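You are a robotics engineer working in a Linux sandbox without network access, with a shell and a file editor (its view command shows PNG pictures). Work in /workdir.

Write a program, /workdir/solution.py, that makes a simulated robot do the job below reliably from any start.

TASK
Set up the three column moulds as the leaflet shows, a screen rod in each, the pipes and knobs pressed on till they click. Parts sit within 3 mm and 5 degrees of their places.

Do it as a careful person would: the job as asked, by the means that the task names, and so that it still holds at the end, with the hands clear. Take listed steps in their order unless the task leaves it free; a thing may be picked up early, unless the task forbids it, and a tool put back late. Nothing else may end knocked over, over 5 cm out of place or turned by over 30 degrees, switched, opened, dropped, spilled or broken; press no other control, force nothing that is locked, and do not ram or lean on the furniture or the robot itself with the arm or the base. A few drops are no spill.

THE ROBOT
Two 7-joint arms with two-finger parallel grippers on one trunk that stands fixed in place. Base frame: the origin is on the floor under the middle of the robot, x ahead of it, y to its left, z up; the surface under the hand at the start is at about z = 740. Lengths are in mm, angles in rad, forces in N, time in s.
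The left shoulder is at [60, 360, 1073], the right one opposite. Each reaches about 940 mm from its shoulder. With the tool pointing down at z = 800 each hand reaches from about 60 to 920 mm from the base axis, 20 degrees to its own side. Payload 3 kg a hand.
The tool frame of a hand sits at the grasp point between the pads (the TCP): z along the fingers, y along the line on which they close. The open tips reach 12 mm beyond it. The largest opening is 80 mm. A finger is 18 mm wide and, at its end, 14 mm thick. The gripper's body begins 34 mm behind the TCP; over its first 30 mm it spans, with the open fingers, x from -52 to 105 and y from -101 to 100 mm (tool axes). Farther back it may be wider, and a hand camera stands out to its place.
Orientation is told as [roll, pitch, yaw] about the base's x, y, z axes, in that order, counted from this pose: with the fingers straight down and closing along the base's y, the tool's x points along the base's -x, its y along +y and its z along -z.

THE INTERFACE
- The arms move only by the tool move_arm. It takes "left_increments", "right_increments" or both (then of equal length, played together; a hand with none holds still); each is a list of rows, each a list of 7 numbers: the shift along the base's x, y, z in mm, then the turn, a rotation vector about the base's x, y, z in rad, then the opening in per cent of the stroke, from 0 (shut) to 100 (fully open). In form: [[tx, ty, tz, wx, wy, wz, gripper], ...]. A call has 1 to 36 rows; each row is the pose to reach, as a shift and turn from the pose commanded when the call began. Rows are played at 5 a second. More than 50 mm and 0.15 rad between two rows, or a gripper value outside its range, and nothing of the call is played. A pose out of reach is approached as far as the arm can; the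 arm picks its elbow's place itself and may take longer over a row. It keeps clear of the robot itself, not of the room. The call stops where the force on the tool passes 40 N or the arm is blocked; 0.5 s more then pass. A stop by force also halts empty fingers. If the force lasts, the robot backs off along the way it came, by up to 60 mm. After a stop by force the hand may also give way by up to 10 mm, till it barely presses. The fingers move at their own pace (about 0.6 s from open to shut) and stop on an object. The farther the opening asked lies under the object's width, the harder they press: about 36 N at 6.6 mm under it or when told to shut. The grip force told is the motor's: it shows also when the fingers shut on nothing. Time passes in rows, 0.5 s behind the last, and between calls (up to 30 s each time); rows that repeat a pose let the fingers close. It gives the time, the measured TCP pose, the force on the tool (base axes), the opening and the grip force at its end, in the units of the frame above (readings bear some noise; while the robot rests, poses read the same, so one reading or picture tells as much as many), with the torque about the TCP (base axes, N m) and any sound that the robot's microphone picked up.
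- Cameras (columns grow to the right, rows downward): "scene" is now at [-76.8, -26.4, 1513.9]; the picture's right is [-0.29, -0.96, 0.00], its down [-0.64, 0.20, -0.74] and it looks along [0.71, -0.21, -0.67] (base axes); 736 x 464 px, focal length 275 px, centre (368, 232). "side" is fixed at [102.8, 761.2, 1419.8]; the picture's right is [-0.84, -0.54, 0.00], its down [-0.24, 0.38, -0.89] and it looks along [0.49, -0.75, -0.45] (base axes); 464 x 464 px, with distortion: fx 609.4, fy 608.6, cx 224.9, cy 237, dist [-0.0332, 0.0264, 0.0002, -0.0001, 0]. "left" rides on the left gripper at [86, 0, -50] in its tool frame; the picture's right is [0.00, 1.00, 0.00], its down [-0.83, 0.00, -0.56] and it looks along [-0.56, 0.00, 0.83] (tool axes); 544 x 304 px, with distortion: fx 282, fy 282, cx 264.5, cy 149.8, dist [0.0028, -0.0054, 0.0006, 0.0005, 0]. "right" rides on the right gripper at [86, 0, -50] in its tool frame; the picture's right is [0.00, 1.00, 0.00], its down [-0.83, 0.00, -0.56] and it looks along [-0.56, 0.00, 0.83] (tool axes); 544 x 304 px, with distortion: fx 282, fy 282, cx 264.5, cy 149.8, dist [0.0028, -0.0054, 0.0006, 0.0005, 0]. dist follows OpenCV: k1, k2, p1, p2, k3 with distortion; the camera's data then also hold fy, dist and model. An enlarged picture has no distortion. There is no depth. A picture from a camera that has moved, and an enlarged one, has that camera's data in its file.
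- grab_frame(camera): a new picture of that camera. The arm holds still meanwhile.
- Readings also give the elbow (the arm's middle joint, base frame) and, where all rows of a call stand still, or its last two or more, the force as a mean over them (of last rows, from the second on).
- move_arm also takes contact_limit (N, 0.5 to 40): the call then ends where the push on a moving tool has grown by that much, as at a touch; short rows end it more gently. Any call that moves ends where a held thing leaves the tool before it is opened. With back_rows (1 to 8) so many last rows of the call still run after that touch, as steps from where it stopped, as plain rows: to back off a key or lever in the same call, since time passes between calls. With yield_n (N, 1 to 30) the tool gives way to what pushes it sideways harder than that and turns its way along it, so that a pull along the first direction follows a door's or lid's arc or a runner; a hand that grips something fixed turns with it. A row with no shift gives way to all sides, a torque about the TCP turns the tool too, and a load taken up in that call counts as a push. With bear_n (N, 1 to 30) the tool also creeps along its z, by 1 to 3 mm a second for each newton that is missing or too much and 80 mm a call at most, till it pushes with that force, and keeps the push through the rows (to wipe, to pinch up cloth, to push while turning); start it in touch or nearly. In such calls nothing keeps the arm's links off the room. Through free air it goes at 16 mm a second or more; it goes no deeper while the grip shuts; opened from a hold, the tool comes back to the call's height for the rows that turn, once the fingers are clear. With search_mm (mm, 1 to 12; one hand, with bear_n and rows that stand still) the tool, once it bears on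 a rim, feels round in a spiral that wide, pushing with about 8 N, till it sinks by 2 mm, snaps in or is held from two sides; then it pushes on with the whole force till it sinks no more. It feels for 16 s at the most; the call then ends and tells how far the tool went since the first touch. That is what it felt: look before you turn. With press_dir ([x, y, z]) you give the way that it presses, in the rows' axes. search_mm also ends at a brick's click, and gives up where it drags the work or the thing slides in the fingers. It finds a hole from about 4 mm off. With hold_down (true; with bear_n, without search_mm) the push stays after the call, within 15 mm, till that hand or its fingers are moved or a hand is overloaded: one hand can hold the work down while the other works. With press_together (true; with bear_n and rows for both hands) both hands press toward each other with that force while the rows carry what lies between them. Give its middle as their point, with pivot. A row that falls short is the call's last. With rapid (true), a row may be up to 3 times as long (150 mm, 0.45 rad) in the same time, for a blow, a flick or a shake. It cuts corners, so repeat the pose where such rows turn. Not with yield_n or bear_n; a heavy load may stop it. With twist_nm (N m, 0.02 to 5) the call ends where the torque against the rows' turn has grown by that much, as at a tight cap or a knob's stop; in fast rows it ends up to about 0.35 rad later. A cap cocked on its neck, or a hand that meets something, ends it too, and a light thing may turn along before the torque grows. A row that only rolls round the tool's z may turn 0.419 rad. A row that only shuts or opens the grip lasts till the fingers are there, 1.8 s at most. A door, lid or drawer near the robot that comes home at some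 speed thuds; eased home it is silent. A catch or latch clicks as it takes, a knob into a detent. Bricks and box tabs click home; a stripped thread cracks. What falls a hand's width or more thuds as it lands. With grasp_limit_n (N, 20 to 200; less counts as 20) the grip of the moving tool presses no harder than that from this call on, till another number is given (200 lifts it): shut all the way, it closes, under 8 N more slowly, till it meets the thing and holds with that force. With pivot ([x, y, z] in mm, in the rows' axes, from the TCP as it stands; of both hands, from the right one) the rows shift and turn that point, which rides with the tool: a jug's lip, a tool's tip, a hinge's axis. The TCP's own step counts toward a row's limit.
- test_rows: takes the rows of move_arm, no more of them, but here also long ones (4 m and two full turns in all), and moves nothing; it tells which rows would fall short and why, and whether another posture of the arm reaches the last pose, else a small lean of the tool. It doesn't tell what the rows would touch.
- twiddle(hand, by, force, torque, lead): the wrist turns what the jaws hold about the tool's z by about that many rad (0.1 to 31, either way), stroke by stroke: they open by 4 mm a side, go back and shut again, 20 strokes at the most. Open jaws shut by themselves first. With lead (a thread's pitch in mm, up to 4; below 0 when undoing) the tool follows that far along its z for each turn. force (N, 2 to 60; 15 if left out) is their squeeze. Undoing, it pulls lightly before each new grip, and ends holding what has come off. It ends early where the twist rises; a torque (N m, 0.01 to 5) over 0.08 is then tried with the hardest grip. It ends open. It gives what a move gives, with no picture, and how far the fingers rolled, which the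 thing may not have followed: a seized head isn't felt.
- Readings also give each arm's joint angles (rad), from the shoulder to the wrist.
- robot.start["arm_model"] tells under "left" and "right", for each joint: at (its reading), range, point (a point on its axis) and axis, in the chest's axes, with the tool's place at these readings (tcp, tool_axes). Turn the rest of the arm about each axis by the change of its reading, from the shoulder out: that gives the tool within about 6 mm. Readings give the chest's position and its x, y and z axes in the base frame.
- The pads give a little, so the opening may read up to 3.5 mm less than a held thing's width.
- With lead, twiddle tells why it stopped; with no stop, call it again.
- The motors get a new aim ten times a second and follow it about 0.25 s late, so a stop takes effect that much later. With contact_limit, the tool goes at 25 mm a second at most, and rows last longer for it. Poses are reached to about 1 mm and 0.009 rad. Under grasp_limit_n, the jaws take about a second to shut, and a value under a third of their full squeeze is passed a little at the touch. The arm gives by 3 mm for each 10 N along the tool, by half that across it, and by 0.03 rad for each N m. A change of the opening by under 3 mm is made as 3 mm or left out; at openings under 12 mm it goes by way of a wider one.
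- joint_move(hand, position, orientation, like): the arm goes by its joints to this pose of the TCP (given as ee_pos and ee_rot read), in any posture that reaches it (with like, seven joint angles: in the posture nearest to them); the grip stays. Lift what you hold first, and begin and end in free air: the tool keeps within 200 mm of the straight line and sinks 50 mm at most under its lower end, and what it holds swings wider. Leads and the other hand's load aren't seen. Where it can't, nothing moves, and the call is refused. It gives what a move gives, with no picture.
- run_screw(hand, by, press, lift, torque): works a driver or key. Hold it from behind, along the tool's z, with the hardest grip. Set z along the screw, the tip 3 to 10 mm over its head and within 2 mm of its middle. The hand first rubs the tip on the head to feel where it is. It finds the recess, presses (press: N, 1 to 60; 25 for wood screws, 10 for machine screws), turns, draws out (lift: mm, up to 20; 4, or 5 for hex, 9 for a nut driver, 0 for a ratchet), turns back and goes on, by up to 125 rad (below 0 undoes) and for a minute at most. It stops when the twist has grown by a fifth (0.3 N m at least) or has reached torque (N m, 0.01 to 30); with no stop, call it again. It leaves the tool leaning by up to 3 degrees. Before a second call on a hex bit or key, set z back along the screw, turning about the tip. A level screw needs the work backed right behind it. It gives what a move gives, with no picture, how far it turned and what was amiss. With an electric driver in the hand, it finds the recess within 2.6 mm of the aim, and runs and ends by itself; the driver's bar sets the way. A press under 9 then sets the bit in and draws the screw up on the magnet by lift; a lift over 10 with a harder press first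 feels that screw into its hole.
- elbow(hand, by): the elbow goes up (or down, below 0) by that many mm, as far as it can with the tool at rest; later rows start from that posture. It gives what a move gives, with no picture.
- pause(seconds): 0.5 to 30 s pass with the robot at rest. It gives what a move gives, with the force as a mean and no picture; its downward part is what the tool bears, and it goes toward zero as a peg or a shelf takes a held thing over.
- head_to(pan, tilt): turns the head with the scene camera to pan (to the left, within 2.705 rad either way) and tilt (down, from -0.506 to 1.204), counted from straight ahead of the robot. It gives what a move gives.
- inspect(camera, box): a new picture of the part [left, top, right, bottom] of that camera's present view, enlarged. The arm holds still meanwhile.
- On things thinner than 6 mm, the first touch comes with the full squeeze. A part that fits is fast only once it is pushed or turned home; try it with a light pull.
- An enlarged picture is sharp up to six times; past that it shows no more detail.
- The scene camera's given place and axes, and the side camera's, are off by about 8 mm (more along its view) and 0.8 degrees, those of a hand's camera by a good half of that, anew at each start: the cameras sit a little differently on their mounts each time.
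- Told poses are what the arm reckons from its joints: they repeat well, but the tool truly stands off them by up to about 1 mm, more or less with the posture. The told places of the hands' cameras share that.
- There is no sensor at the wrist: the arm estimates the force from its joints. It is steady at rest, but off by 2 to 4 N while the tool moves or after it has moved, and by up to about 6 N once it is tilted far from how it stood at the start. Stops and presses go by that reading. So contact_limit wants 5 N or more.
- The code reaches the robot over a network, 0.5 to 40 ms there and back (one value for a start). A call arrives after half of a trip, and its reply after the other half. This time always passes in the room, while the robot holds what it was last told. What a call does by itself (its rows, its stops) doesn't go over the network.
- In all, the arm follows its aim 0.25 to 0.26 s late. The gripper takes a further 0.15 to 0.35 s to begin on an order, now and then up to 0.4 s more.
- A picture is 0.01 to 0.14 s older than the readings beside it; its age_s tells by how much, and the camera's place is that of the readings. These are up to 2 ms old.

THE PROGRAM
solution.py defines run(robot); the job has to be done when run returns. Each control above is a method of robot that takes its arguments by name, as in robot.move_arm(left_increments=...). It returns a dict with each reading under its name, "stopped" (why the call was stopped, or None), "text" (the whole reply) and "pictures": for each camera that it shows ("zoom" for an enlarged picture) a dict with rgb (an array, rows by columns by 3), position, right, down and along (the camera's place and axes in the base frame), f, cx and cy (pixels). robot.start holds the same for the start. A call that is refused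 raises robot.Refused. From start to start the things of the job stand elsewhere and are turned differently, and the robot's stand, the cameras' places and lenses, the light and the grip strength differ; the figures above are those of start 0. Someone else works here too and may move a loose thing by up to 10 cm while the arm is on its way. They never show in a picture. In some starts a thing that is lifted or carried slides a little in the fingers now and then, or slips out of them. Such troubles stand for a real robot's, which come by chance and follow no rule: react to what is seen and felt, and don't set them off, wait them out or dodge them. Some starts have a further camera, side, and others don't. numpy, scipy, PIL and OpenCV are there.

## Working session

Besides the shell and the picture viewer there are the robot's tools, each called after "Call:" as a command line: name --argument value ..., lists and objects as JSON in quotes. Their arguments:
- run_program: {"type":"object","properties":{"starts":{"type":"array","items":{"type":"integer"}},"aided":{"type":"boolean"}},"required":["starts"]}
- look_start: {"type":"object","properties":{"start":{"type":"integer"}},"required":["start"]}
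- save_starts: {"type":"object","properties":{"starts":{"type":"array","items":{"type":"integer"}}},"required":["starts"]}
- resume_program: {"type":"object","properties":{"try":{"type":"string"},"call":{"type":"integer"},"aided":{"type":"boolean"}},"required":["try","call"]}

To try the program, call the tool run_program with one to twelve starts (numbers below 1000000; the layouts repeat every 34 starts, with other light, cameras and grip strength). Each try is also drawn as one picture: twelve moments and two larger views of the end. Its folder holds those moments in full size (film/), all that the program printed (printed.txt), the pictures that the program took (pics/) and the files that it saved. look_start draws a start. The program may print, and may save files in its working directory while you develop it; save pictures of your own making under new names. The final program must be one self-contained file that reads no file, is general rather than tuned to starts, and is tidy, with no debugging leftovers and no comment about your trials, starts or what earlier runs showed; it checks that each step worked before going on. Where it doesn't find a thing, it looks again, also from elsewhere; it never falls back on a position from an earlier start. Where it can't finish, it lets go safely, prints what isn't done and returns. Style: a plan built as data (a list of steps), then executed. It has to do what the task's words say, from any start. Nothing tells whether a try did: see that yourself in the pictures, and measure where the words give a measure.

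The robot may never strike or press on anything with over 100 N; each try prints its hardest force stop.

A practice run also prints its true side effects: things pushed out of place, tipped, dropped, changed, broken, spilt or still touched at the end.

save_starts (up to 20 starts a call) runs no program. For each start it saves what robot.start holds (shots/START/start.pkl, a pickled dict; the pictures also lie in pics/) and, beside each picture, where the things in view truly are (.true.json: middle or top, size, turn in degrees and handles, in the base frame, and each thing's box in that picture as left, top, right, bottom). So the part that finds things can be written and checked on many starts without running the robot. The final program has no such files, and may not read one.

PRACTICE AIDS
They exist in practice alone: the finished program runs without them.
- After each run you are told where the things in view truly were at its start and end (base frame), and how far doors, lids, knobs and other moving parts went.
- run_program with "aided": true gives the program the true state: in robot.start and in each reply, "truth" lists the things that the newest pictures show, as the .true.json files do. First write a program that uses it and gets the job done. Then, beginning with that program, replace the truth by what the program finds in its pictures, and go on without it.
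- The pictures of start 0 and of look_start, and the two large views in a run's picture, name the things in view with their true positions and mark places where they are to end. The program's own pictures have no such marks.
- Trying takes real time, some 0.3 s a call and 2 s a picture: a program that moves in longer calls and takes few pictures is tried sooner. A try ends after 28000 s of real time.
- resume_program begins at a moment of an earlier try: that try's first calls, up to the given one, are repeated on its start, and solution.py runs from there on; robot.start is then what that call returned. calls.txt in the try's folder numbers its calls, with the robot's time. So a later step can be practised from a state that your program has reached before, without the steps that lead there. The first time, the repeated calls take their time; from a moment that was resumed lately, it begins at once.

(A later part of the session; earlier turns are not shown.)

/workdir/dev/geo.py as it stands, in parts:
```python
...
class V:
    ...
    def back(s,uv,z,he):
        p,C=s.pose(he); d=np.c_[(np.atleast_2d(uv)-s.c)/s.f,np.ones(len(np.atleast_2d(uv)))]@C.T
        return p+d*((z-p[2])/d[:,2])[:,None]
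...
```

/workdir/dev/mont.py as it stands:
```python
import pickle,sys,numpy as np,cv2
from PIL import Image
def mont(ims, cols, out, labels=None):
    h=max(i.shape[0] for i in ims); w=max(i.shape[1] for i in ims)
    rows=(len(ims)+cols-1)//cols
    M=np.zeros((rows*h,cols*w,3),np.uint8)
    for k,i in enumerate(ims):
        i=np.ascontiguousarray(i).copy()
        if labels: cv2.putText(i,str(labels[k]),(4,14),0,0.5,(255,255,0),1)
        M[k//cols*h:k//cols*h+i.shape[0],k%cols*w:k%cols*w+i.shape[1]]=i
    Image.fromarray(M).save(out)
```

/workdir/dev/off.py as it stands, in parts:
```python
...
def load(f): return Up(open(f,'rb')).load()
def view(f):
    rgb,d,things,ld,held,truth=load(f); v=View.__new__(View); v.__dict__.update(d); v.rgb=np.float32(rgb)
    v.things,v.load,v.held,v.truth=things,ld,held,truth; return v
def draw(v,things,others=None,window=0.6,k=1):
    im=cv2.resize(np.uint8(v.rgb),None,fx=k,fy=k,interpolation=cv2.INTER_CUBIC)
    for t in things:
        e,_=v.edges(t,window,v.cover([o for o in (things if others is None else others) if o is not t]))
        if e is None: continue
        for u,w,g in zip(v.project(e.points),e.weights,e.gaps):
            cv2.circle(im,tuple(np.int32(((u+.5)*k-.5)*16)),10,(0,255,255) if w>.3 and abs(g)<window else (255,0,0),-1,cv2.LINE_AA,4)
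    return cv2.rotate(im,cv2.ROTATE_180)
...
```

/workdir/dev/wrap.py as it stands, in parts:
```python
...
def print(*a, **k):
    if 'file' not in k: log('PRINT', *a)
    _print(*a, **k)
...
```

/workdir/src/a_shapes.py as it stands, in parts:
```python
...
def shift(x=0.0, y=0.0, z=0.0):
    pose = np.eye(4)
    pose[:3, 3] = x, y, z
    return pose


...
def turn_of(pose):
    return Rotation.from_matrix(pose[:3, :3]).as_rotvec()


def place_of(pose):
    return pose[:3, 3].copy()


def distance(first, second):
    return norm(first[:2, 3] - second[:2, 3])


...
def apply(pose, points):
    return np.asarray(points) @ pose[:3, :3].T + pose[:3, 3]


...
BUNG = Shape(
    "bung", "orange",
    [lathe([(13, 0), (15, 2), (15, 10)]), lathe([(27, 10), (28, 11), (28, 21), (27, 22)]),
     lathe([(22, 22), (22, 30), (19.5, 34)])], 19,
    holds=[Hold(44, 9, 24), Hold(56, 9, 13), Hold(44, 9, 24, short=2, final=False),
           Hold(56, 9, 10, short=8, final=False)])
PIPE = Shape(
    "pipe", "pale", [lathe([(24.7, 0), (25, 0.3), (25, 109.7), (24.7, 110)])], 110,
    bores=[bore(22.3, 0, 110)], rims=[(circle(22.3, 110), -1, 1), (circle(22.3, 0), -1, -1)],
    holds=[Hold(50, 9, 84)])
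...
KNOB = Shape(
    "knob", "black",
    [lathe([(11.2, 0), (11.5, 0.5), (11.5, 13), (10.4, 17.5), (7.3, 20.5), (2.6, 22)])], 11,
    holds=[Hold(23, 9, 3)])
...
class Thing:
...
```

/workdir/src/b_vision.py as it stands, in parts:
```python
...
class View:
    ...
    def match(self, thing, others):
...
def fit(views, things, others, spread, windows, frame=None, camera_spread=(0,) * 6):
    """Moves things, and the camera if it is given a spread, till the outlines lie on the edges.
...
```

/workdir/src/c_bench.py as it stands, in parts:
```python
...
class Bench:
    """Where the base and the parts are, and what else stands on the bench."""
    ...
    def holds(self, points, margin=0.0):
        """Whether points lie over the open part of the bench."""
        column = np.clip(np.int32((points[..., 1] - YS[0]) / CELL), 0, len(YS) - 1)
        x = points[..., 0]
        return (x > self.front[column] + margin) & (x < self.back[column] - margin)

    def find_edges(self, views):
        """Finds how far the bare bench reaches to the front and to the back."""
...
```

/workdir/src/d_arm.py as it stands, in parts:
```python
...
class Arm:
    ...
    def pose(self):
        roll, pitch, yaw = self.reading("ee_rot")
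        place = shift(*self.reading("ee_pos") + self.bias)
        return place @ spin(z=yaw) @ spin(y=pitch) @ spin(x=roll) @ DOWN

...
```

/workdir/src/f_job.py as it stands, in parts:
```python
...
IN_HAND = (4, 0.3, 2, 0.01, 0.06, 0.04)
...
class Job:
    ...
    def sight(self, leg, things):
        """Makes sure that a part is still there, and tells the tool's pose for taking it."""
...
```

Call:
run_program --starts '[0,1,4,5,6,7,8,9]' --aided true

```text
start 0: the program ran to its end; ended at 479 s after 343 calls; force stops 0; side effects: none; picture: runs/011_start0/film.png
truly, at the start (base frame, mm): foot bung middle [619.0, 35.0, 757.0], turned -112.0 degrees; flower screen rod middle [631.0, -514.0, 811.0], turned -110.0 degrees; guide lid middle [641.0, -611.0, 750.0], turned -61.0 degrees; foot bung middle [737.0, -23.0, 757.0], turned -91.0 degrees; flower screen rod middle [727.0, -518.0, 811.0], turned -84.0 degrees; guide lid middle [754.0, -614.0, 750.0], turned -88.0 degrees; foot bung middle [885.0, 38.0, 757.0], turned -83.0 degrees; flower screen rod middle [814.0, -512.0, 811.0], turned -106.0 degrees; guide lid middle [830.0, -626.0, 750.0], turned -91.0 degrees; pipe yoke middle [692.0, -325.0, 745.0], turned -85.0 degrees; mould pipe middle [641.0, -87.0, 795.0], turned 27.0 degrees; pull knob middle [608.0, -211.0, 751.0], turned 18.0 degrees; mould pipe middle [727.0, -110.0, 795.0], turned 2.0 degrees; pull knob middle [598.0, -280.0, 751.0], turned -6.0 degrees; mould pipe middle [847.0, -107.0, 795.0], turned 19.0 degrees; pull knob middle [612.0, -373.0, 751.0], turned -5.0 degrees
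truly, at the end (base frame, mm): foot bung middle [825.0, -231.0, 765.0], turned -45.0 degrees; flower screen rod middle [824.0, -231.0, 853.0], turned -88.0 degrees; guide lid middle [824.0, -231.0, 882.0], turned -1.0 degrees; foot bung middle [825.0, -310.0, 765.0], turned 23.0 degrees; flower screen rod middle [824.0, -311.0, 853.0], turned -69.0 degrees; guide lid middle [825.0, -311.0, 882.0], turned -36.0 degrees; foot bung middle [824.0, -391.0, 765.0], turned -110.0 degrees; flower screen rod middle [824.0, -391.0, 853.0], turned -61.0 degrees; guide lid middle [825.0, -390.0, 882.0], turned -112.0 degrees; pipe yoke middle [825.0, -311.0, 835.0], turned -90.0 degrees; mould pipe middle [825.0, -310.0, 825.0], turned 61.0 degrees; pull knob middle [824.0, -311.0, 923.0], turned -11.0 degrees; mould pipe middle [825.0, -231.0, 825.0], turned 33.0 degrees; pull knob middle [824.0, -391.0, 923.0], turned -16.0 degrees; mould pipe middle [824.0, -391.0, 825.0], turned 33.0 degrees; pull knob middle [824.0, -231.0, 923.0], turned 2.0 degrees
Trying again, as a part is not where it was.
END placed 16 real 862 s cpu 31

start 1: the program ran to its end; ended at 357 s after 235 calls; force stops 0; side effects: column screen1 is still touched; picture: runs/011_start1/film.png
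truly, at the start (base frame, mm): foot bung middle [652.0, 20.0, 757.0], turned -95.0 degrees; flower screen rod middle [612.0, -464.0, 811.0], turned -124.0 degrees; guide lid middle [657.0, -616.0, 750.0], turned -98.0 degrees; foot bung middle [734.0, 3.0, 757.0], turned -91.0 degrees; flower screen rod middle [745.0, -499.0, 811.0], turned -100.0 degrees; guide lid middle [748.0, -595.0, 750.0], turned -79.0 degrees; foot bung middle [884.0, 32.0, 757.0], turned -92.0 degrees; flower screen rod middle [834.0, -482.0, 811.0], turned -116.0 degrees; guide lid middle [838.0, -606.0, 750.0], turned -85.0 degrees; pipe yoke middle [706.0, -311.0, 745.0], turned -84.0 degrees; mould pipe middle [609.0, -144.0, 795.0], turned -30.0 degrees; pull knob middle [593.0, -253.0, 751.0], turned -7.0 degrees; mould pipe middle [735.0, -116.0, 795.0], turned -6.0 degrees; pull knob middle [612.0, -328.0, 751.0], turned 10.0 degrees; mould pipe middle [849.0, -65.0, 795.0], turned -3.0 degrees; pull knob middle [623.0, -397.0, 751.0], turned 8.0 degrees
truly, at the end (base frame, mm): foot bung middle [824.0, -230.0, 765.0], turned -80.0 degrees; flower screen rod middle [824.0, -230.0, 853.0], turned -110.0 degrees; guide lid middle [657.0, -616.0, 750.0], turned -98.0 degrees; foot bung middle [824.0, -310.0, 765.0], turned 59.0 degrees; flower screen rod middle [479.0, -482.0, 1010.0], turned -97.0 degrees; guide lid middle [748.0, -595.0, 750.0], turned -79.0 degrees; foot bung middle [825.0, -389.0, 765.0], turned -15.0 degrees; flower screen rod middle [834.0, -482.0, 811.0], turned -116.0 degrees; guide lid middle [838.0, -606.0, 750.0], turned -85.0 degrees; pipe yoke middle [825.0, -309.0, 835.0], turned -90.0 degrees; mould pipe middle [825.0, -389.0, 825.0], turned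 -89.0 degrees; pull knob middle [593.0, -253.0, 751.0], turned -7.0 degrees; mould pipe middle [824.0, -230.0, 825.0], turned 23.0 degrees; pull knob middle [612.0, -328.0, 751.0], turned 10.0 degrees; mould pipe middle [824.0, -310.0, 825.0], turned -49.0 degrees; pull knob middle [623.0, -397.0, 751.0], turned 8.0 degrees
Trying again, as the rod does not show between the fingers.
Giving up, as the rod does not show between the fingers.
END placed 8 real 622 s cpu 29

start 4: the program ran to its end; ended at 505 s after 357 calls; force stops 0; side effects: none; picture: runs/011_start4/film.png
truly, at the start (base frame, mm): foot bung middle [635.0, 13.0, 757.0], turned -80.0 degrees; flower screen rod middle [604.0, -423.0, 811.0], turned -84.0 degrees; guide lid middle [622.0, -602.0, 750.0], turned -65.0 degrees; foot bung middle [727.0, 18.0, 757.0], turned -76.0 degrees; flower screen rod middle [693.0, -505.0, 811.0], turned -101.0 degrees; guide lid middle [746.0, -648.0, 750.0], turned -62.0 degrees; foot bung middle [857.0, -8.0, 757.0], turned -103.0 degrees; flower screen rod middle [796.0, -563.0, 811.0], turned -68.0 degrees; guide lid middle [854.0, -637.0, 750.0], turned -85.0 degrees; pipe yoke middle [703.0, -314.0, 745.0], turned -80.0 degrees; mould pipe middle [644.0, -88.0, 795.0], turned 19.0 degrees; pull knob middle [603.0, -244.0, 751.0], turned 25.0 degrees; mould pipe middle [758.0, -119.0, 795.0], turned 18.0 degrees; pull knob middle [598.0, -311.0, 751.0], turned 3.0 degrees; mould pipe middle [835.0, -88.0, 795.0], turned 15.0 degrees; pull knob middle [598.0, -370.0, 751.0], turned -7.0 degrees
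truly, at the end (base frame, mm): foot bung middle [824.0, -231.0, 765.0], turned -88.0 degrees; flower screen rod middle [824.0, -232.0, 853.0], turned -69.0 degrees; guide lid middle [824.0, -231.0, 882.0], turned -5.0 degrees; foot bung middle [824.0, -310.0, 765.0], turned -116.0 degrees; flower screen rod middle [823.0, -310.0, 853.0], turned -86.0 degrees; guide lid middle [824.0, -310.0, 882.0], turned -3.0 degrees; foot bung middle [824.0, -390.0, 765.0], turned -107.0 degrees; flower screen rod middle [824.0, -391.0, 853.0], turned -54.0 degrees; guide lid middle [824.0, -391.0, 882.0], turned -107.0 degrees; pipe yoke middle [824.0, -311.0, 835.0], turned -90.0 degrees; mould pipe middle [824.0, -231.0, 825.0], turned 42.0 degrees; pull knob middle [824.0, -232.0, 923.0], turned -12.0 degrees; mould pipe middle [824.0, -310.0, 825.0], turned 86.0 degrees; pull knob middle [823.0, -310.0, 923.0], turned -50.0 degrees; mould pipe middle [824.0, -390.0, 825.0], turned 29.0 degrees; pull knob middle [824.0, -391.0, 923.0], turned -8.0 degrees
END placed 16 real 884 s cpu 31

start 5: the program ran to its end; ended at 448 s after 296 calls; force stops 0; side effects: column knob2 is still touched; picture: runs/011_start5/film.png
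truly, at the start (base frame, mm): foot bung middle [657.0, -25.0, 757.0], turned -95.0 degrees; flower screen rod middle [656.0, -547.0, 811.0], turned -91.0 degrees; guide lid middle [606.0, -636.0, 750.0], turned -102.0 degrees; foot bung middle [735.0, 16.0, 757.0], turned -98.0 degrees; flower screen rod middle [753.0, -513.0, 811.0], turned -111.0 degrees; guide lid middle [732.0, -618.0, 750.0], turned -103.0 degrees; foot bung middle [833.0, -8.0, 757.0], turned -70.0 degrees; flower screen rod middle [849.0, -498.0, 811.0], turned -105.0 degrees; guide lid middle [838.0, -613.0, 750.0], turned -73.0 degrees; pipe yoke middle [700.0, -328.0, 745.0], turned -91.0 degrees; mould pipe middle [667.0, -106.0, 795.0], turned 7.0 degrees; pull knob middle [622.0, -205.0, 751.0], turned -1.0 degrees; mould pipe middle [758.0, -94.0, 795.0], turned 6.0 degrees; pull knob middle [623.0, -263.0, 751.0], turned 37.0 degrees; mould pipe middle [849.0, -103.0, 795.0], turned 4.0 degrees; pull knob middle [597.0, -341.0, 751.0], turned -1.0 degrees
truly, at the end (base frame, mm): foot bung middle [824.0, -230.0, 765.0], turned 24.0 degrees; flower screen rod middle [824.0, -230.0, 853.0], turned -69.0 degrees; guide lid middle [825.0, -230.0, 882.0], turned -44.0 degrees; foot bung middle [824.0, -311.0, 765.0], turned 88.0 degrees; flower screen rod middle [825.0, -311.0, 853.0], turned -119.0 degrees; guide lid middle [824.0, -310.0, 882.0], turned -52.0 degrees; foot bung middle [825.0, -391.0, 765.0], turned -128.0 degrees; flower screen rod middle [825.0, -391.0, 853.0], turned -68.0 degrees; guide lid middle [825.0, -390.0, 882.0], turned -89.0 degrees; pipe yoke middle [824.0, -311.0, 835.0], turned -90.0 degrees; mould pipe middle [824.0, -230.0, 825.0], turned 66.0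 degrees; pull knob middle [622.0, -205.0, 751.0], turned -1.0 degrees; mould pipe middle [824.0, -311.0, 825.0], turned 17.0 degrees; pull knob middle [623.0, -263.0, 751.0], turned 37.0 degrees; mould pipe middle [825.0, -391.0, 825.0], turned 39.0 degrees; pull knob middle [499.0, -479.0, 1075.0], turned -15.0 degrees
Trying again, as the knob does not show between the fingers.
Giving up, as the knob does not show between the fingers.
END placed 13 real 801 s cpu 36

start 6: the program ran to its end; ended at 240 s after 151 calls; force stops 0; side effects: column pipe2 is still touched; picture: runs/011_start6/film.png
truly, at the start (base frame, mm): foot bung middle [614.0, 10.0, 757.0], turned -59.0 degrees; flower screen rod middle [637.0, -464.0, 811.0], turned -85.0 degrees; guide lid middle [659.0, -673.0, 750.0], turned -91.0 degrees; foot bung middle [745.0, 3.0, 757.0], turned -105.0 degrees; flower screen rod middle [737.0, -536.0, 811.0], turned -90.0 degrees; guide lid middle [634.0, -588.0, 750.0], turned -83.0 degrees; foot bung middle [866.0, -14.0, 757.0], turned -69.0 degrees; flower screen rod middle [815.0, -489.0, 811.0], turned -116.0 degrees; guide lid middle [814.0, -651.0, 750.0], turned -90.0 degrees; pipe yoke middle [714.0, -339.0, 745.0], turned -87.0 degrees; mould pipe middle [650.0, -75.0, 795.0], turned 9.0 degrees; pull knob middle [643.0, -233.0, 751.0], turned 32.0 degrees; mould pipe middle [727.0, -111.0, 795.0], turned 2.0 degrees; pull knob middle [630.0, -293.0, 751.0], turned 20.0 degrees; mould pipe middle [860.0, -113.0, 795.0], turned 27.0 degrees; pull knob middle [602.0, -347.0, 751.0], turned -5.0 degrees
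truly, at the end (base frame, mm): foot bung middle [824.0, -230.0, 765.0], turned 16.0 degrees; flower screen rod middle [637.0, -464.0, 811.0], turned -85.0 degrees; guide lid middle [659.0, -673.0, 750.0], turned -91.0 degrees; foot bung middle [825.0, -310.0, 765.0], turned 149.0 degrees; flower screen rod middle [737.0, -536.0, 811.0], turned -90.0 degrees; guide lid middle [634.0, -588.0, 750.0], turned -83.0 degrees; foot bung middle [825.0, -391.0, 765.0], turned -75.0 degrees; flower screen rod middle [815.0, -489.0, 811.0], turned -116.0 degrees; guide lid middle [814.0, -651.0, 750.0], turned -90.0 degrees; pipe yoke middle [714.0, -339.0, 745.0], turned -87.0 degrees; mould pipe middle [825.0, -310.0, 825.0], turned 39.0 degrees; pull knob middle [643.0, -233.0, 751.0], turned 32.0 degrees; mould pipe middle [824.0, -230.0, 825.0], turned 46.0 degrees; pull knob middle [630.0, -293.0, 751.0], turned 20.0 degrees; mould pipe middle [860.0, -112.0, 795.0], turned 28.0 degrees; pull knob middle [602.0, -347.0, 751.0], turned -5.0 degrees
Trying again, as no clear way for the right arm.
Giving up, as no clear way for the right arm.
Traceback (most recent call last):
  File "solution.py", line 1462, in run
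    try: _run(spy)
         ~~~~^^^^^
  File "solution.py", line 1307, in run
    job.park(arm)
    ~~~~~~~~^^^^^
  File "solution.py", line 1086, in park
    arm.travel(goal, self.bench)
    ~~~~~~~~~~^^^^^^^^^^^^^^^^^^
  File "solution.py", line 823, in travel
    raise Trouble(f"no clear way for the {self.side} arm")
<run_path>.Trouble: no clear way for the right arm

END placed 5 real 451 s cpu 36

start 7: the program ran to its end; ended at 370 s after 240 calls; force stops 0; side effects: column screen2 is still touched; picture: runs/011_start7/film.png
truly, at the start (base frame, mm): foot bung middle [620.0, 40.0, 757.0], turned -119.0 degrees; flower screen rod middle [648.0, -446.0, 811.0], turned -67.0 degrees; guide lid middle [659.0, -621.0, 750.0], turned -101.0 degrees; foot bung middle [711.0, -26.0, 757.0], turned -101.0 degrees; flower screen rod middle [707.0, -532.0, 811.0], turned -119.0 degrees; guide lid middle [755.0, -655.0, 750.0], turned -93.0 degrees; foot bung middle [833.0, -24.0, 757.0], turned -72.0 degrees; flower screen rod middle [840.0, -506.0, 811.0], turned -112.0 degrees; guide lid middle [865.0, -595.0, 750.0], turned -89.0 degrees; pipe yoke middle [741.0, -308.0, 745.0], turned -92.0 degrees; mould pipe middle [627.0, -155.0, 795.0], turned 9.0 degrees; pull knob middle [591.0, -231.0, 751.0], turned -32.0 degrees; mould pipe middle [716.0, -100.0, 795.0], turned 0.0 degrees; pull knob middle [618.0, -318.0, 751.0], turned 3.0 degrees; mould pipe middle [809.0, -107.0, 795.0], turned -19.0 degrees; pull knob middle [659.0, -390.0, 751.0], turned 2.0 degrees
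truly, at the end (base frame, mm): foot bung middle [824.0, -231.0, 765.0], turned -112.0 degrees; flower screen rod middle [824.0, -231.0, 853.0], turned -52.0 degrees; guide lid middle [659.0, -621.0, 750.0], turned -101.0 degrees; foot bung middle [824.0, -310.0, 765.0], turned -14.0 degrees; flower screen rod middle [823.0, -310.0, 853.0], turned -96.0 degrees; guide lid middle [755.0, -655.0, 750.0], turned -93.0 degrees; foot bung middle [824.0, -390.0, 765.0], turned -77.0 degrees; flower screen rod middle [839.0, -507.0, 811.0], turned -112.0 degrees; guide lid middle [865.0, -595.0, 750.0], turned -89.0 degrees; pipe yoke middle [824.0, -310.0, 835.0], turned -90.0 degrees; mould pipe middle [824.0, -310.0, 825.0], turned 45.0 degrees; pull knob middle [591.0, -231.0, 751.0], turned -32.0 degrees; mould pipe middle [824.0, -231.0, 825.0], turned 30.0 degrees; pull knob middle [618.0, -318.0, 751.0], turned 3.0 degrees; mould pipe middle [824.0, -390.0, 825.0], turned -43.0 degrees; pull knob middle [659.0, -390.0, 751.0], turned 2.0 degrees
Trying again, as a part is not where it was.
Trying again, as no clear way for the right arm.
Giving up, as no clear way for the right arm.
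Traceback (most recent call last):
  File "solution.py", line 1462, in run
    try: _run(spy)
         ~~~~^^^^^
  File "solution.py", line 1307, in run
    job.park(arm)
    ~~~~~~~~^^^^^
  File "solution.py", line 1086, in park
    arm.travel(goal, self.bench)
    ~~~~~~~~~~^^^^^^^^^^^^^^^^^^
  File "solution.py", line 823, in travel
    raise Trouble(f"no clear way for the {self.side} arm")
<run_path>.Trouble: no clear way for the right arm

END placed 9 real 679 s cpu 40

start 8: the program ran to its end; ended at 84 s after 50 calls; force stops 0; side effects: none; picture: runs/011_start8/film.png
truly, at the start (base frame, mm): foot bung middle [631.0, -1.0, 757.0], turned -88.0 degrees; flower screen rod middle [607.0, -445.0, 811.0], turned -92.0 degrees; guide lid middle [629.0, -612.0, 750.0], turned -107.0 degrees; foot bung middle [712.0, 24.0, 757.0], turned -103.0 degrees; flower screen rod middle [697.0, -518.0, 811.0], turned -108.0 degrees; guide lid middle [735.0, -628.0, 750.0], turned -114.0 degrees; foot bung middle [825.0, -9.0, 757.0], turned -65.0 degrees; flower screen rod middle [786.0, -487.0, 811.0], turned -60.0 degrees; guide lid middle [821.0, -585.0, 750.0], turned -89.0 degrees; pipe yoke middle [695.0, -316.0, 745.0], turned -95.0 degrees; mould pipe middle [654.0, -118.0, 795.0], turned -6.0 degrees; pull knob middle [600.0, -179.0, 751.0], turned 27.0 degrees; mould pipe middle [735.0, -88.0, 795.0], turned -37.0 degrees; pull knob middle [608.0, -308.0, 751.0], turned 14.0 degrees; mould pipe middle [840.0, -118.0, 795.0], turned -13.0 degrees; pull knob middle [616.0, -357.0, 751.0], turned 19.0 degrees
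truly, at the end (base frame, mm): foot bung middle [631.0, -1.0, 757.0], turned -88.0 degrees; flower screen rod middle [607.0, -445.0, 811.0], turned -92.0 degrees; guide lid middle [629.0, -612.0, 750.0], turned -107.0 degrees; foot bung middle [712.0, 24.0, 757.0], turned -103.0 degrees; flower screen rod middle [697.0, -518.0, 811.0], turned -108.0 degrees; guide lid middle [735.0, -628.0, 750.0], turned -114.0 degrees; foot bung middle [825.0, -9.0, 757.0], turned -65.0 degrees; flower screen rod middle [786.0, -487.0, 811.0], turned -60.0 degrees; guide lid middle [821.0, -585.0, 750.0], turned -89.0 degrees; pipe yoke middle [695.0, -316.0, 745.0], turned -95.0 degrees; mould pipe middle [654.0, -118.0, 795.0], turned -6.0 degrees; pull knob middle [600.0, -179.0, 751.0], turned 27.0 degrees; mould pipe middle [735.0, -88.0, 795.0], turned -37.0 degrees; pull knob middle [608.0, -308.0, 751.0], turned 14.0 degrees; mould pipe middle [840.0, -118.0, 795.0], turned -13.0 degrees; pull knob middle [616.0, -357.0, 751.0], turned 19.0 degrees
Trying again, as a part is not where it was.
Trying again, as a part is not where it was.
Trying again, as a part is not where it was.
Trying again, as a part is not where it was.
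Trying again, as a part is not where it was.
Trying again, as a part is not where it was.
Trying again, as a part is not where it was.
Giving up, as a part is not where it was.
END placed 0 real 177 s cpu 30

start 9: the program ran to its end; ended at 52 s after 35 calls; force stops 0; side effects: none; picture: runs/011_start9/film.png
truly, at the start (base frame, mm): foot bung middle [627.0, 11.0, 757.0], turned -76.0 degrees; flower screen rod middle [625.0, -507.0, 811.0], turned -83.0 degrees; guide lid middle [642.0, -613.0, 750.0], turned -92.0 degrees; foot bung middle [744.0, -12.0, 757.0], turned -98.0 degrees; flower screen rod middle [708.0, -518.0, 811.0], turned -100.0 degrees; guide lid middle [727.0, -610.0, 750.0], turned -76.0 degrees; foot bung middle [836.0, 18.0, 757.0], turned -111.0 degrees; flower screen rod middle [794.0, -520.0, 811.0], turned -99.0 degrees; guide lid middle [824.0, -603.0, 750.0], turned -92.0 degrees; pipe yoke middle [724.0, -318.0, 745.0], turned -83.0 degrees; mould pipe middle [649.0, -72.0, 795.0], turned 2.0 degrees; pull knob middle [595.0, -235.0, 751.0], turned -5.0 degrees; mould pipe middle [745.0, -106.0, 795.0], turned -5.0 degrees; pull knob middle [641.0, -221.0, 751.0], turned 19.0 degrees; mould pipe middle [816.0, -122.0, 795.0], turned 3.0 degrees; pull knob middle [588.0, -334.0, 751.0], turned -28.0 degrees
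truly, at the end (base frame, mm): foot bung middle [627.0, 11.0, 757.0], turned -76.0 degrees; flower screen rod middle [625.0, -507.0, 811.0], turned -83.0 degrees; guide lid middle [642.0, -613.0, 750.0], turned -92.0 degrees; foot bung middle [744.0, -12.0, 757.0], turned -98.0 degrees; flower screen rod middle [708.0, -518.0, 811.0], turned -100.0 degrees; guide lid middle [727.0, -610.0, 750.0], turned -76.0 degrees; foot bung middle [836.0, 18.0, 757.0], turned -111.0 degrees; flower screen rod middle [794.0, -520.0, 811.0], turned -99.0 degrees; guide lid middle [824.0, -603.0, 750.0], turned -92.0 degrees; pipe yoke middle [724.0, -318.0, 745.0], turned -83.0 degrees; mould pipe middle [649.0, -72.0, 795.0], turned 2.0 degrees; pull knob middle [595.0, -235.0, 751.0], turned -5.0 degrees; mould pipe middle [745.0, -106.0, 795.0], turned -5.0 degrees; pull knob middle [641.0, -221.0, 751.0], turned 19.0 degrees; mould pipe middle [816.0, -122.0, 795.0], turned 3.0 degrees; pull knob middle [588.0, -334.0, 751.0], turned -28.0 degrees
Traceback (most recent call last):
  File "solution.py", line 1462, in run
    try: _run(spy)
         ~~~~^^^^^
  File "solution.py", line 1301, in run
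    job.survey()
    ~~~~~~~~~~^^
  File "solution.py", line 1351, in <lambda>
    setattr(cls, name, lambda self, *a, **k: f(old, self, *a, **k))
                                             ~^^^^^^^^^^^^^^^^^^^^
  File "solution.py", line 1365, in _
    t0 = time.process_time(); old(s); b = s.bench
                              ~~~^^^
  File "solution.py", line 1116, in survey
    views += self.find_missing()
             ~~~~~~~~~~~~~~~~~^^
  File "solution.py", line 1351, in <lambda>
    setattr(cls, name, lambda self, *a, **k: f(old, self, *a, **k))
                                             ~^^^^^^^^^^^^^^^^^^^^
  File "solution.py", line 1440, in _
    r = old(s)
  File "solution.py", line 1128, in find_missing
    views.append(self.look_from(self.right, station, bench.base))
                 ~~~~~~~~~~~~~~^^^^^^^^^^^^^^^^^^^^^^^^^^^^^^^^^
  File "solution.py", line 1089, in look_from
    arm.travel(shift(*place_of(base.pose)) @ tool_pose(*station), self.bench, WIDEST)
    ~~~~~~~~~~^^^^^^^^^^^^^^^^^^^^^^^^^^^^^^^^^^^^^^^^^^^^^^^^^^^^^^^^^^^^^^^^^^^^^^^
  File "solution.py", line 823, in travel
    raise Trouble(f"no clear way for the {self.side} arm")
<run_path>.Trouble: no clear way for the right arm

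END placed 0 real 113 s cpu 13
```

```bash
cd /workdir; for s in 1 5; do grep -B6 -m1 "does not show" runs/011_start$s/log.txt | cut -c1-150; done; for s in 6 7; do grep -B5 -m1 "no clear" runs/011_start$s/log.txt | cut -c1-150; done; head -14 runs/011_start8/log.txt | cut -c1-280; head -2 runs/011_start9/log.txt;  python - <<'EOF'
import sys,glob; sys.path.insert(0,'/workdir/dev')
from mont import mont
import cv2
fs=sorted(glob.glob('runs/011_start[15]/*lost.jpg'))+sorted(glob.glob('runs/011_start8/*sight.jpg'))[:2]
mont([cv2.resize(cv2.imread(f)[...,::-1],None,fx=.5,fy=.5,interpolation=cv2.INTER_AREA) for f in fs],2,'/workdir/pics/m.png',[f[5:] for f in fs])
EOF
```

```text
 227   342    seat [-0.22 -0.67 -0.09] [ 5. -7.  0.] 0.00 0.00 true[824.0, -231.0, 853.0] tilt 0 d=[ 1.21  0.48 -0.09]
 227   342 == STEP 8 rod 0.0
 227   342 fetch right rod [ 747.03 -498.38] lean 0.00 hold 6 0.0 final cost 20
 229   345    sight [-0.79  0.09] 1.00 1.00 true[745.0, -499.0, 811.0] tilt 0 d=[1.24 0.71 0.  ]
 231   349    lower True F [-0.3 -2.   0.2] tcp [ 746.5 -498.1  857.9] w 30.2
 232   351    held [ 0.26 -0.35 -0.1 ] [-3.  5. -6.] w 5.4 grip 26.7
 234   354 PRINT Trying again, as the rod does not show between the fingers.
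 286   431 == STEP 13 knob 80.0
 286   431 fetch right knob [ 596.22 -341.44] lean 0.00 hold 23 0.0 final cost 7
 288   434    sight [ 0.07 -0.23] 1.00 0.80 true[597.0, -341.0, 751.0] tilt 0 d=[-0.72 -0.68 -0.1 ]
 290   436    sight [1.19 0.42] 0.96 1.00 true[597.0, -341.0, 751.0] tilt 0 d=[ 0.48 -0.26 -0.1 ]
 292   439    lower True F [-0.9  0.9  0.9] tcp [ 596.9  -341.25  755.  ] w 40.6
 293   441    held [-0.56  0.   -0.1 ] [ 0.  0. -1.] w 21.4 grip 27.5
 295   445 PRINT Trying again, as the knob does not show between the fingers.
 144   232 fetch right pipe [ 858.11 -112.07] lean 0.17 hold 50 0.0 final cost 19
 146   234    sight [ 0.41 -0.39] 0.87 0.90 true[860.0, -113.0, 795.0] tilt 0 d=[-1.48  0.54  0.  ]
 148   235    sight [ 0.12 -0.24] 0.85 0.88 true[860.0, -113.0, 795.0] tilt 0 d=[-1.36  0.3   0.  ]
 150   238    lower True F [ 0.5 -0.3 -0.3] tcp [ 858.6 -111.7  837.1] w 68.2
 151   240    held [ 0.44 -0.19 -0.32] [-2. -6. -0.] w 49.5 grip 33.1
 151   240 PRINT Trying again, as no clear way for the right arm.
 235   362 == STEP 9 rod -80.0
 235   362 fetch right rod [ 840.18 -506.42] lean 0.00 hold 6 0.0 final cost 25
 237   365    sight [-0.15 -0.27] 1.00 1.00 true[840.0, -506.0, 811.0] tilt 0 d=[ 0.03 -0.69  0.  ]
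 239   369    lower True F [0.4 0.  1.2] tcp [ 840.1 -507.2  857.6] w 30.4
 240   370    held [ 0.37 -0.24 -0.4 ] [-2.  2.  2.] w 5.5 grip 31.2
 240   370 PRINT Trying again, as no clear way for the right arm.
  23    29 survey cpu 8 base [ 825.31 -309.45  740.  ] [0. 0. 0.] cam [1.53 1.29 2.67] [ 6. -8.  4.] missing []
  23    29 p[ 654.2 -117.1] p[735.3 -87.9] p[ 840.2 -117.3] r[ 787.5 -485.6] r[ 697.9 -517.6] r[ 607.9 -444.8] y[ 695.1 -315.5] b[712.2  25.1] b[825.4  -9.1] b[630.9  -1. ] l[ 736.3 -627.4] l[ 629.6 -612.4] l[ 821.6 -584.5] k[ 599.4 -179.1] k[ 616.  -356.3] k[ 608.3 -306.9]
  23    29 == STEP 0 bung 80.0
  23    29 fetch right bung [630.87  -0.96] lean 0.60 hold 44 0.0 final cost 50
  25    41    sight [0. 0.] 0.00 0.00 true[631.0, -1.0, 757.0] tilt 0 d=[-0.13  0.04  0.  ]
  25    41 PRINT Trying again, as a part is not where it was.
  25    41    missing ['bung']
  27    43    still missing [] after 1 views
  27    43 fetch right bung [631.16  -0.8 ] lean 0.60 hold 44 0.0 final cost 53
  29    48    sight [0. 0.] 0.00 0.00 true[631.0, -1.0, 757.0] tilt 0 d=[0.16 0.2  0.  ]
  29    48 PRINT Trying again, as a part is not where it was.
  29    48    missing ['bung']
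  31    50    still missing [] after 1 views
  31    50 fetch right bung [630.98  -0.86] lean 0.60 hold 44 0.0 final cost 53
  23    30    missing ['pipe', 'bung']
  35    52 PRINT Traceback (most recent call last):
```

View /workdir/pics/m.png

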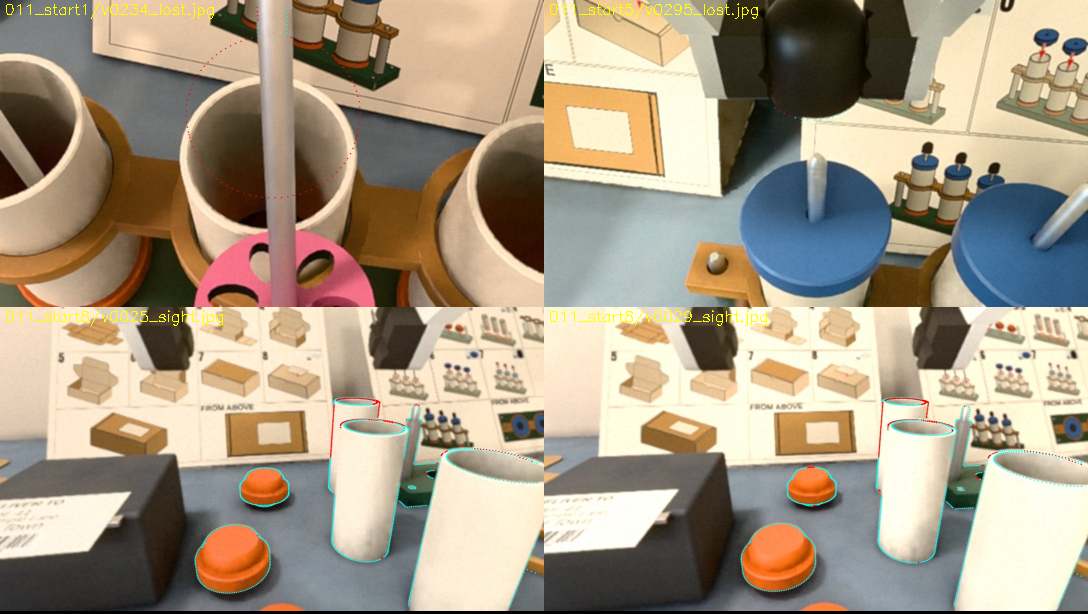

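```bash
cd /workdir; cat > dev/t14.py <<'EOF'
exec(open('dev/off.py').read()); ims=[]
v=view('runs/011_start1/view_0234.pkl'); print(place_of(v.tool),[ (t['centre'],t['tilt']) for t in v.truth if 'rod' in t['name']], apply(v.tool@v.held,(0,0,71)))
for f in ['runs/011_start5/view_0295.pkl']+[f for f in sorted(glob.glob('runs/011_start4/view_03*.pkl')) if load(f)[3] and load(f)[3].shape is KNOB][:1]:
    v=view(f); p=Thing(v.load.shape,v.tool@v.held); a=p.pose
    fit([v],[p],[],IN_HAND,(4,3,2.5,1.5,.8,.5,.4),frame=v.tool)
    print(place_of(p.pose)-place_of(a),turn_of(p.pose@inv(a)),v.match(p,[]),v.bench,[t['centre'] for t in v.truth if 'knob' in t['name']],apply(a,(0,0,11)))
    ims+=[draw(v,[p],k=2)[0:300,300:800]]
mont(ims,2,'pics/m.png')
# start 9
fs=sorted(glob.glob('runs/011_start9/view_*.pkl')); V=[view(f) for f in fs]; cam=V[-1].camera; th=V[-1].things
print([(t.shape.name[0],*place_of(t.pose)[:2].round().tolist()) for t in th if t.shape in (PIPE,BUNG)])
b=Bench(th[0]); b.things=th
for v in V: v.camera=cam
W=V[5:11]; b.find_edges(W); print(b.back[::15].astype(int)); print(b.front[::15].astype(int))
for sh,xy in ((BUNG,(836,18)),(PIPE,(816,-122)),(PIPE,(745,-106)),(BUNG,(744,-12)),(BUNG,(627,11)),(PIPE,(649,-72))):
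    t=Thing(sh,shift(*xy,740)); print(sh.name,xy,b.holds(place_of(t.pose)),['%.2f %.2f'%v.match(t,[o for o in th if distance(o.pose,t.pose)>5]) for v in W[3:]])
EOF
python dev/t14.py; grep -h "inhand" runs/011_start[01457]/log.txt | awk '{print}' | sed 's/true.*tilt/ tilt/' | cut -c22-100 | tr -s ' ' | awk '{gsub(/[][]/," "); if ($1*$1>1.5||$2*$2>1.5||$3*$3>4) print}'
```

```text
[ 825.9 -309.1 1025. ] [([824.0, -230.0, 853.0], 0), ([805.0, -314.0, 953.0], 18), ([834.0, -482.0, 811.0], 0)] [ 825.7  -309.58  978.1 ]
[ 0.29 -0.01  0.15] [-0.  0. -0.] Match(seen=0.0, share=0.0) [160.73 176.64 176.16] [[622.0, -205.0, 751.0], [623.0, -263.0, 751.0], [823.0, -230.0, 960.0]] [ 824.14 -230.09  960.2 ]
[0.36 0.   0.08] [-0.  0. -0.] Match(seen=np.float64(0.2549019607843137), share=np.float64(1.0)) [111.75 121.31 126.32] [[825.0, -229.0, 961.0], [598.0, -311.0, 751.0], [598.0, -370.0, 751.0]] [ 825.16 -229.98  960.3 ]
[('p', 648.0, -72.0), ('p', 744.0, -106.0), ('b', 626.0, 10.0)]
[ 480  480  480  480 1038 1038 1038 1038 1028  910  886  886  886  884  878  864  864  864  864  864  864  864  864  864  802  788  760  760  728  724  724
  708  690  690  690  690  690  654  652  652]
[1038 1038 1038 1038  550  548  548  548  548  548  548  548  548  546  548  548  548  548  548  548  548  548  548  548  548  548  546  546  546  546  546
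  546  546  546  546  546  548  548  548  560]
bung (836, 18) False ['1.00 0.89', '1.00 0.87', '1.00 0.41']
pipe (816, -122) False ['0.47 0.76', '0.62 0.86', '0.76 0.39']
pipe (745, -106) True ['0.82 0.65', '0.82 0.87', '0.96 0.25']
bung (744, -12) False ['1.00 0.96', '1.00 0.92', '1.00 0.51']
bung (627, 11) True ['1.00 1.00', '1.00 0.94', '0.00 0.00']
pipe (649, -72) True ['0.94 0.87', '1.00 0.85', '0.25 0.58']
 -1.13 1.5 -0.84    43. 10. -46.  0.60 1.00 tilt 0 d= -1.48 0.02 -0.66 
  0.35 -0.16 -4.37   16. 12. -6.  0.61 1.00 tilt 0 d= 0.63 0.31 0.43 
  1.45 -0.17 0.4    -10. -7. 0.  0.29 1.00 tilt 0 d= -0.34 -0.88 -0.01 
```

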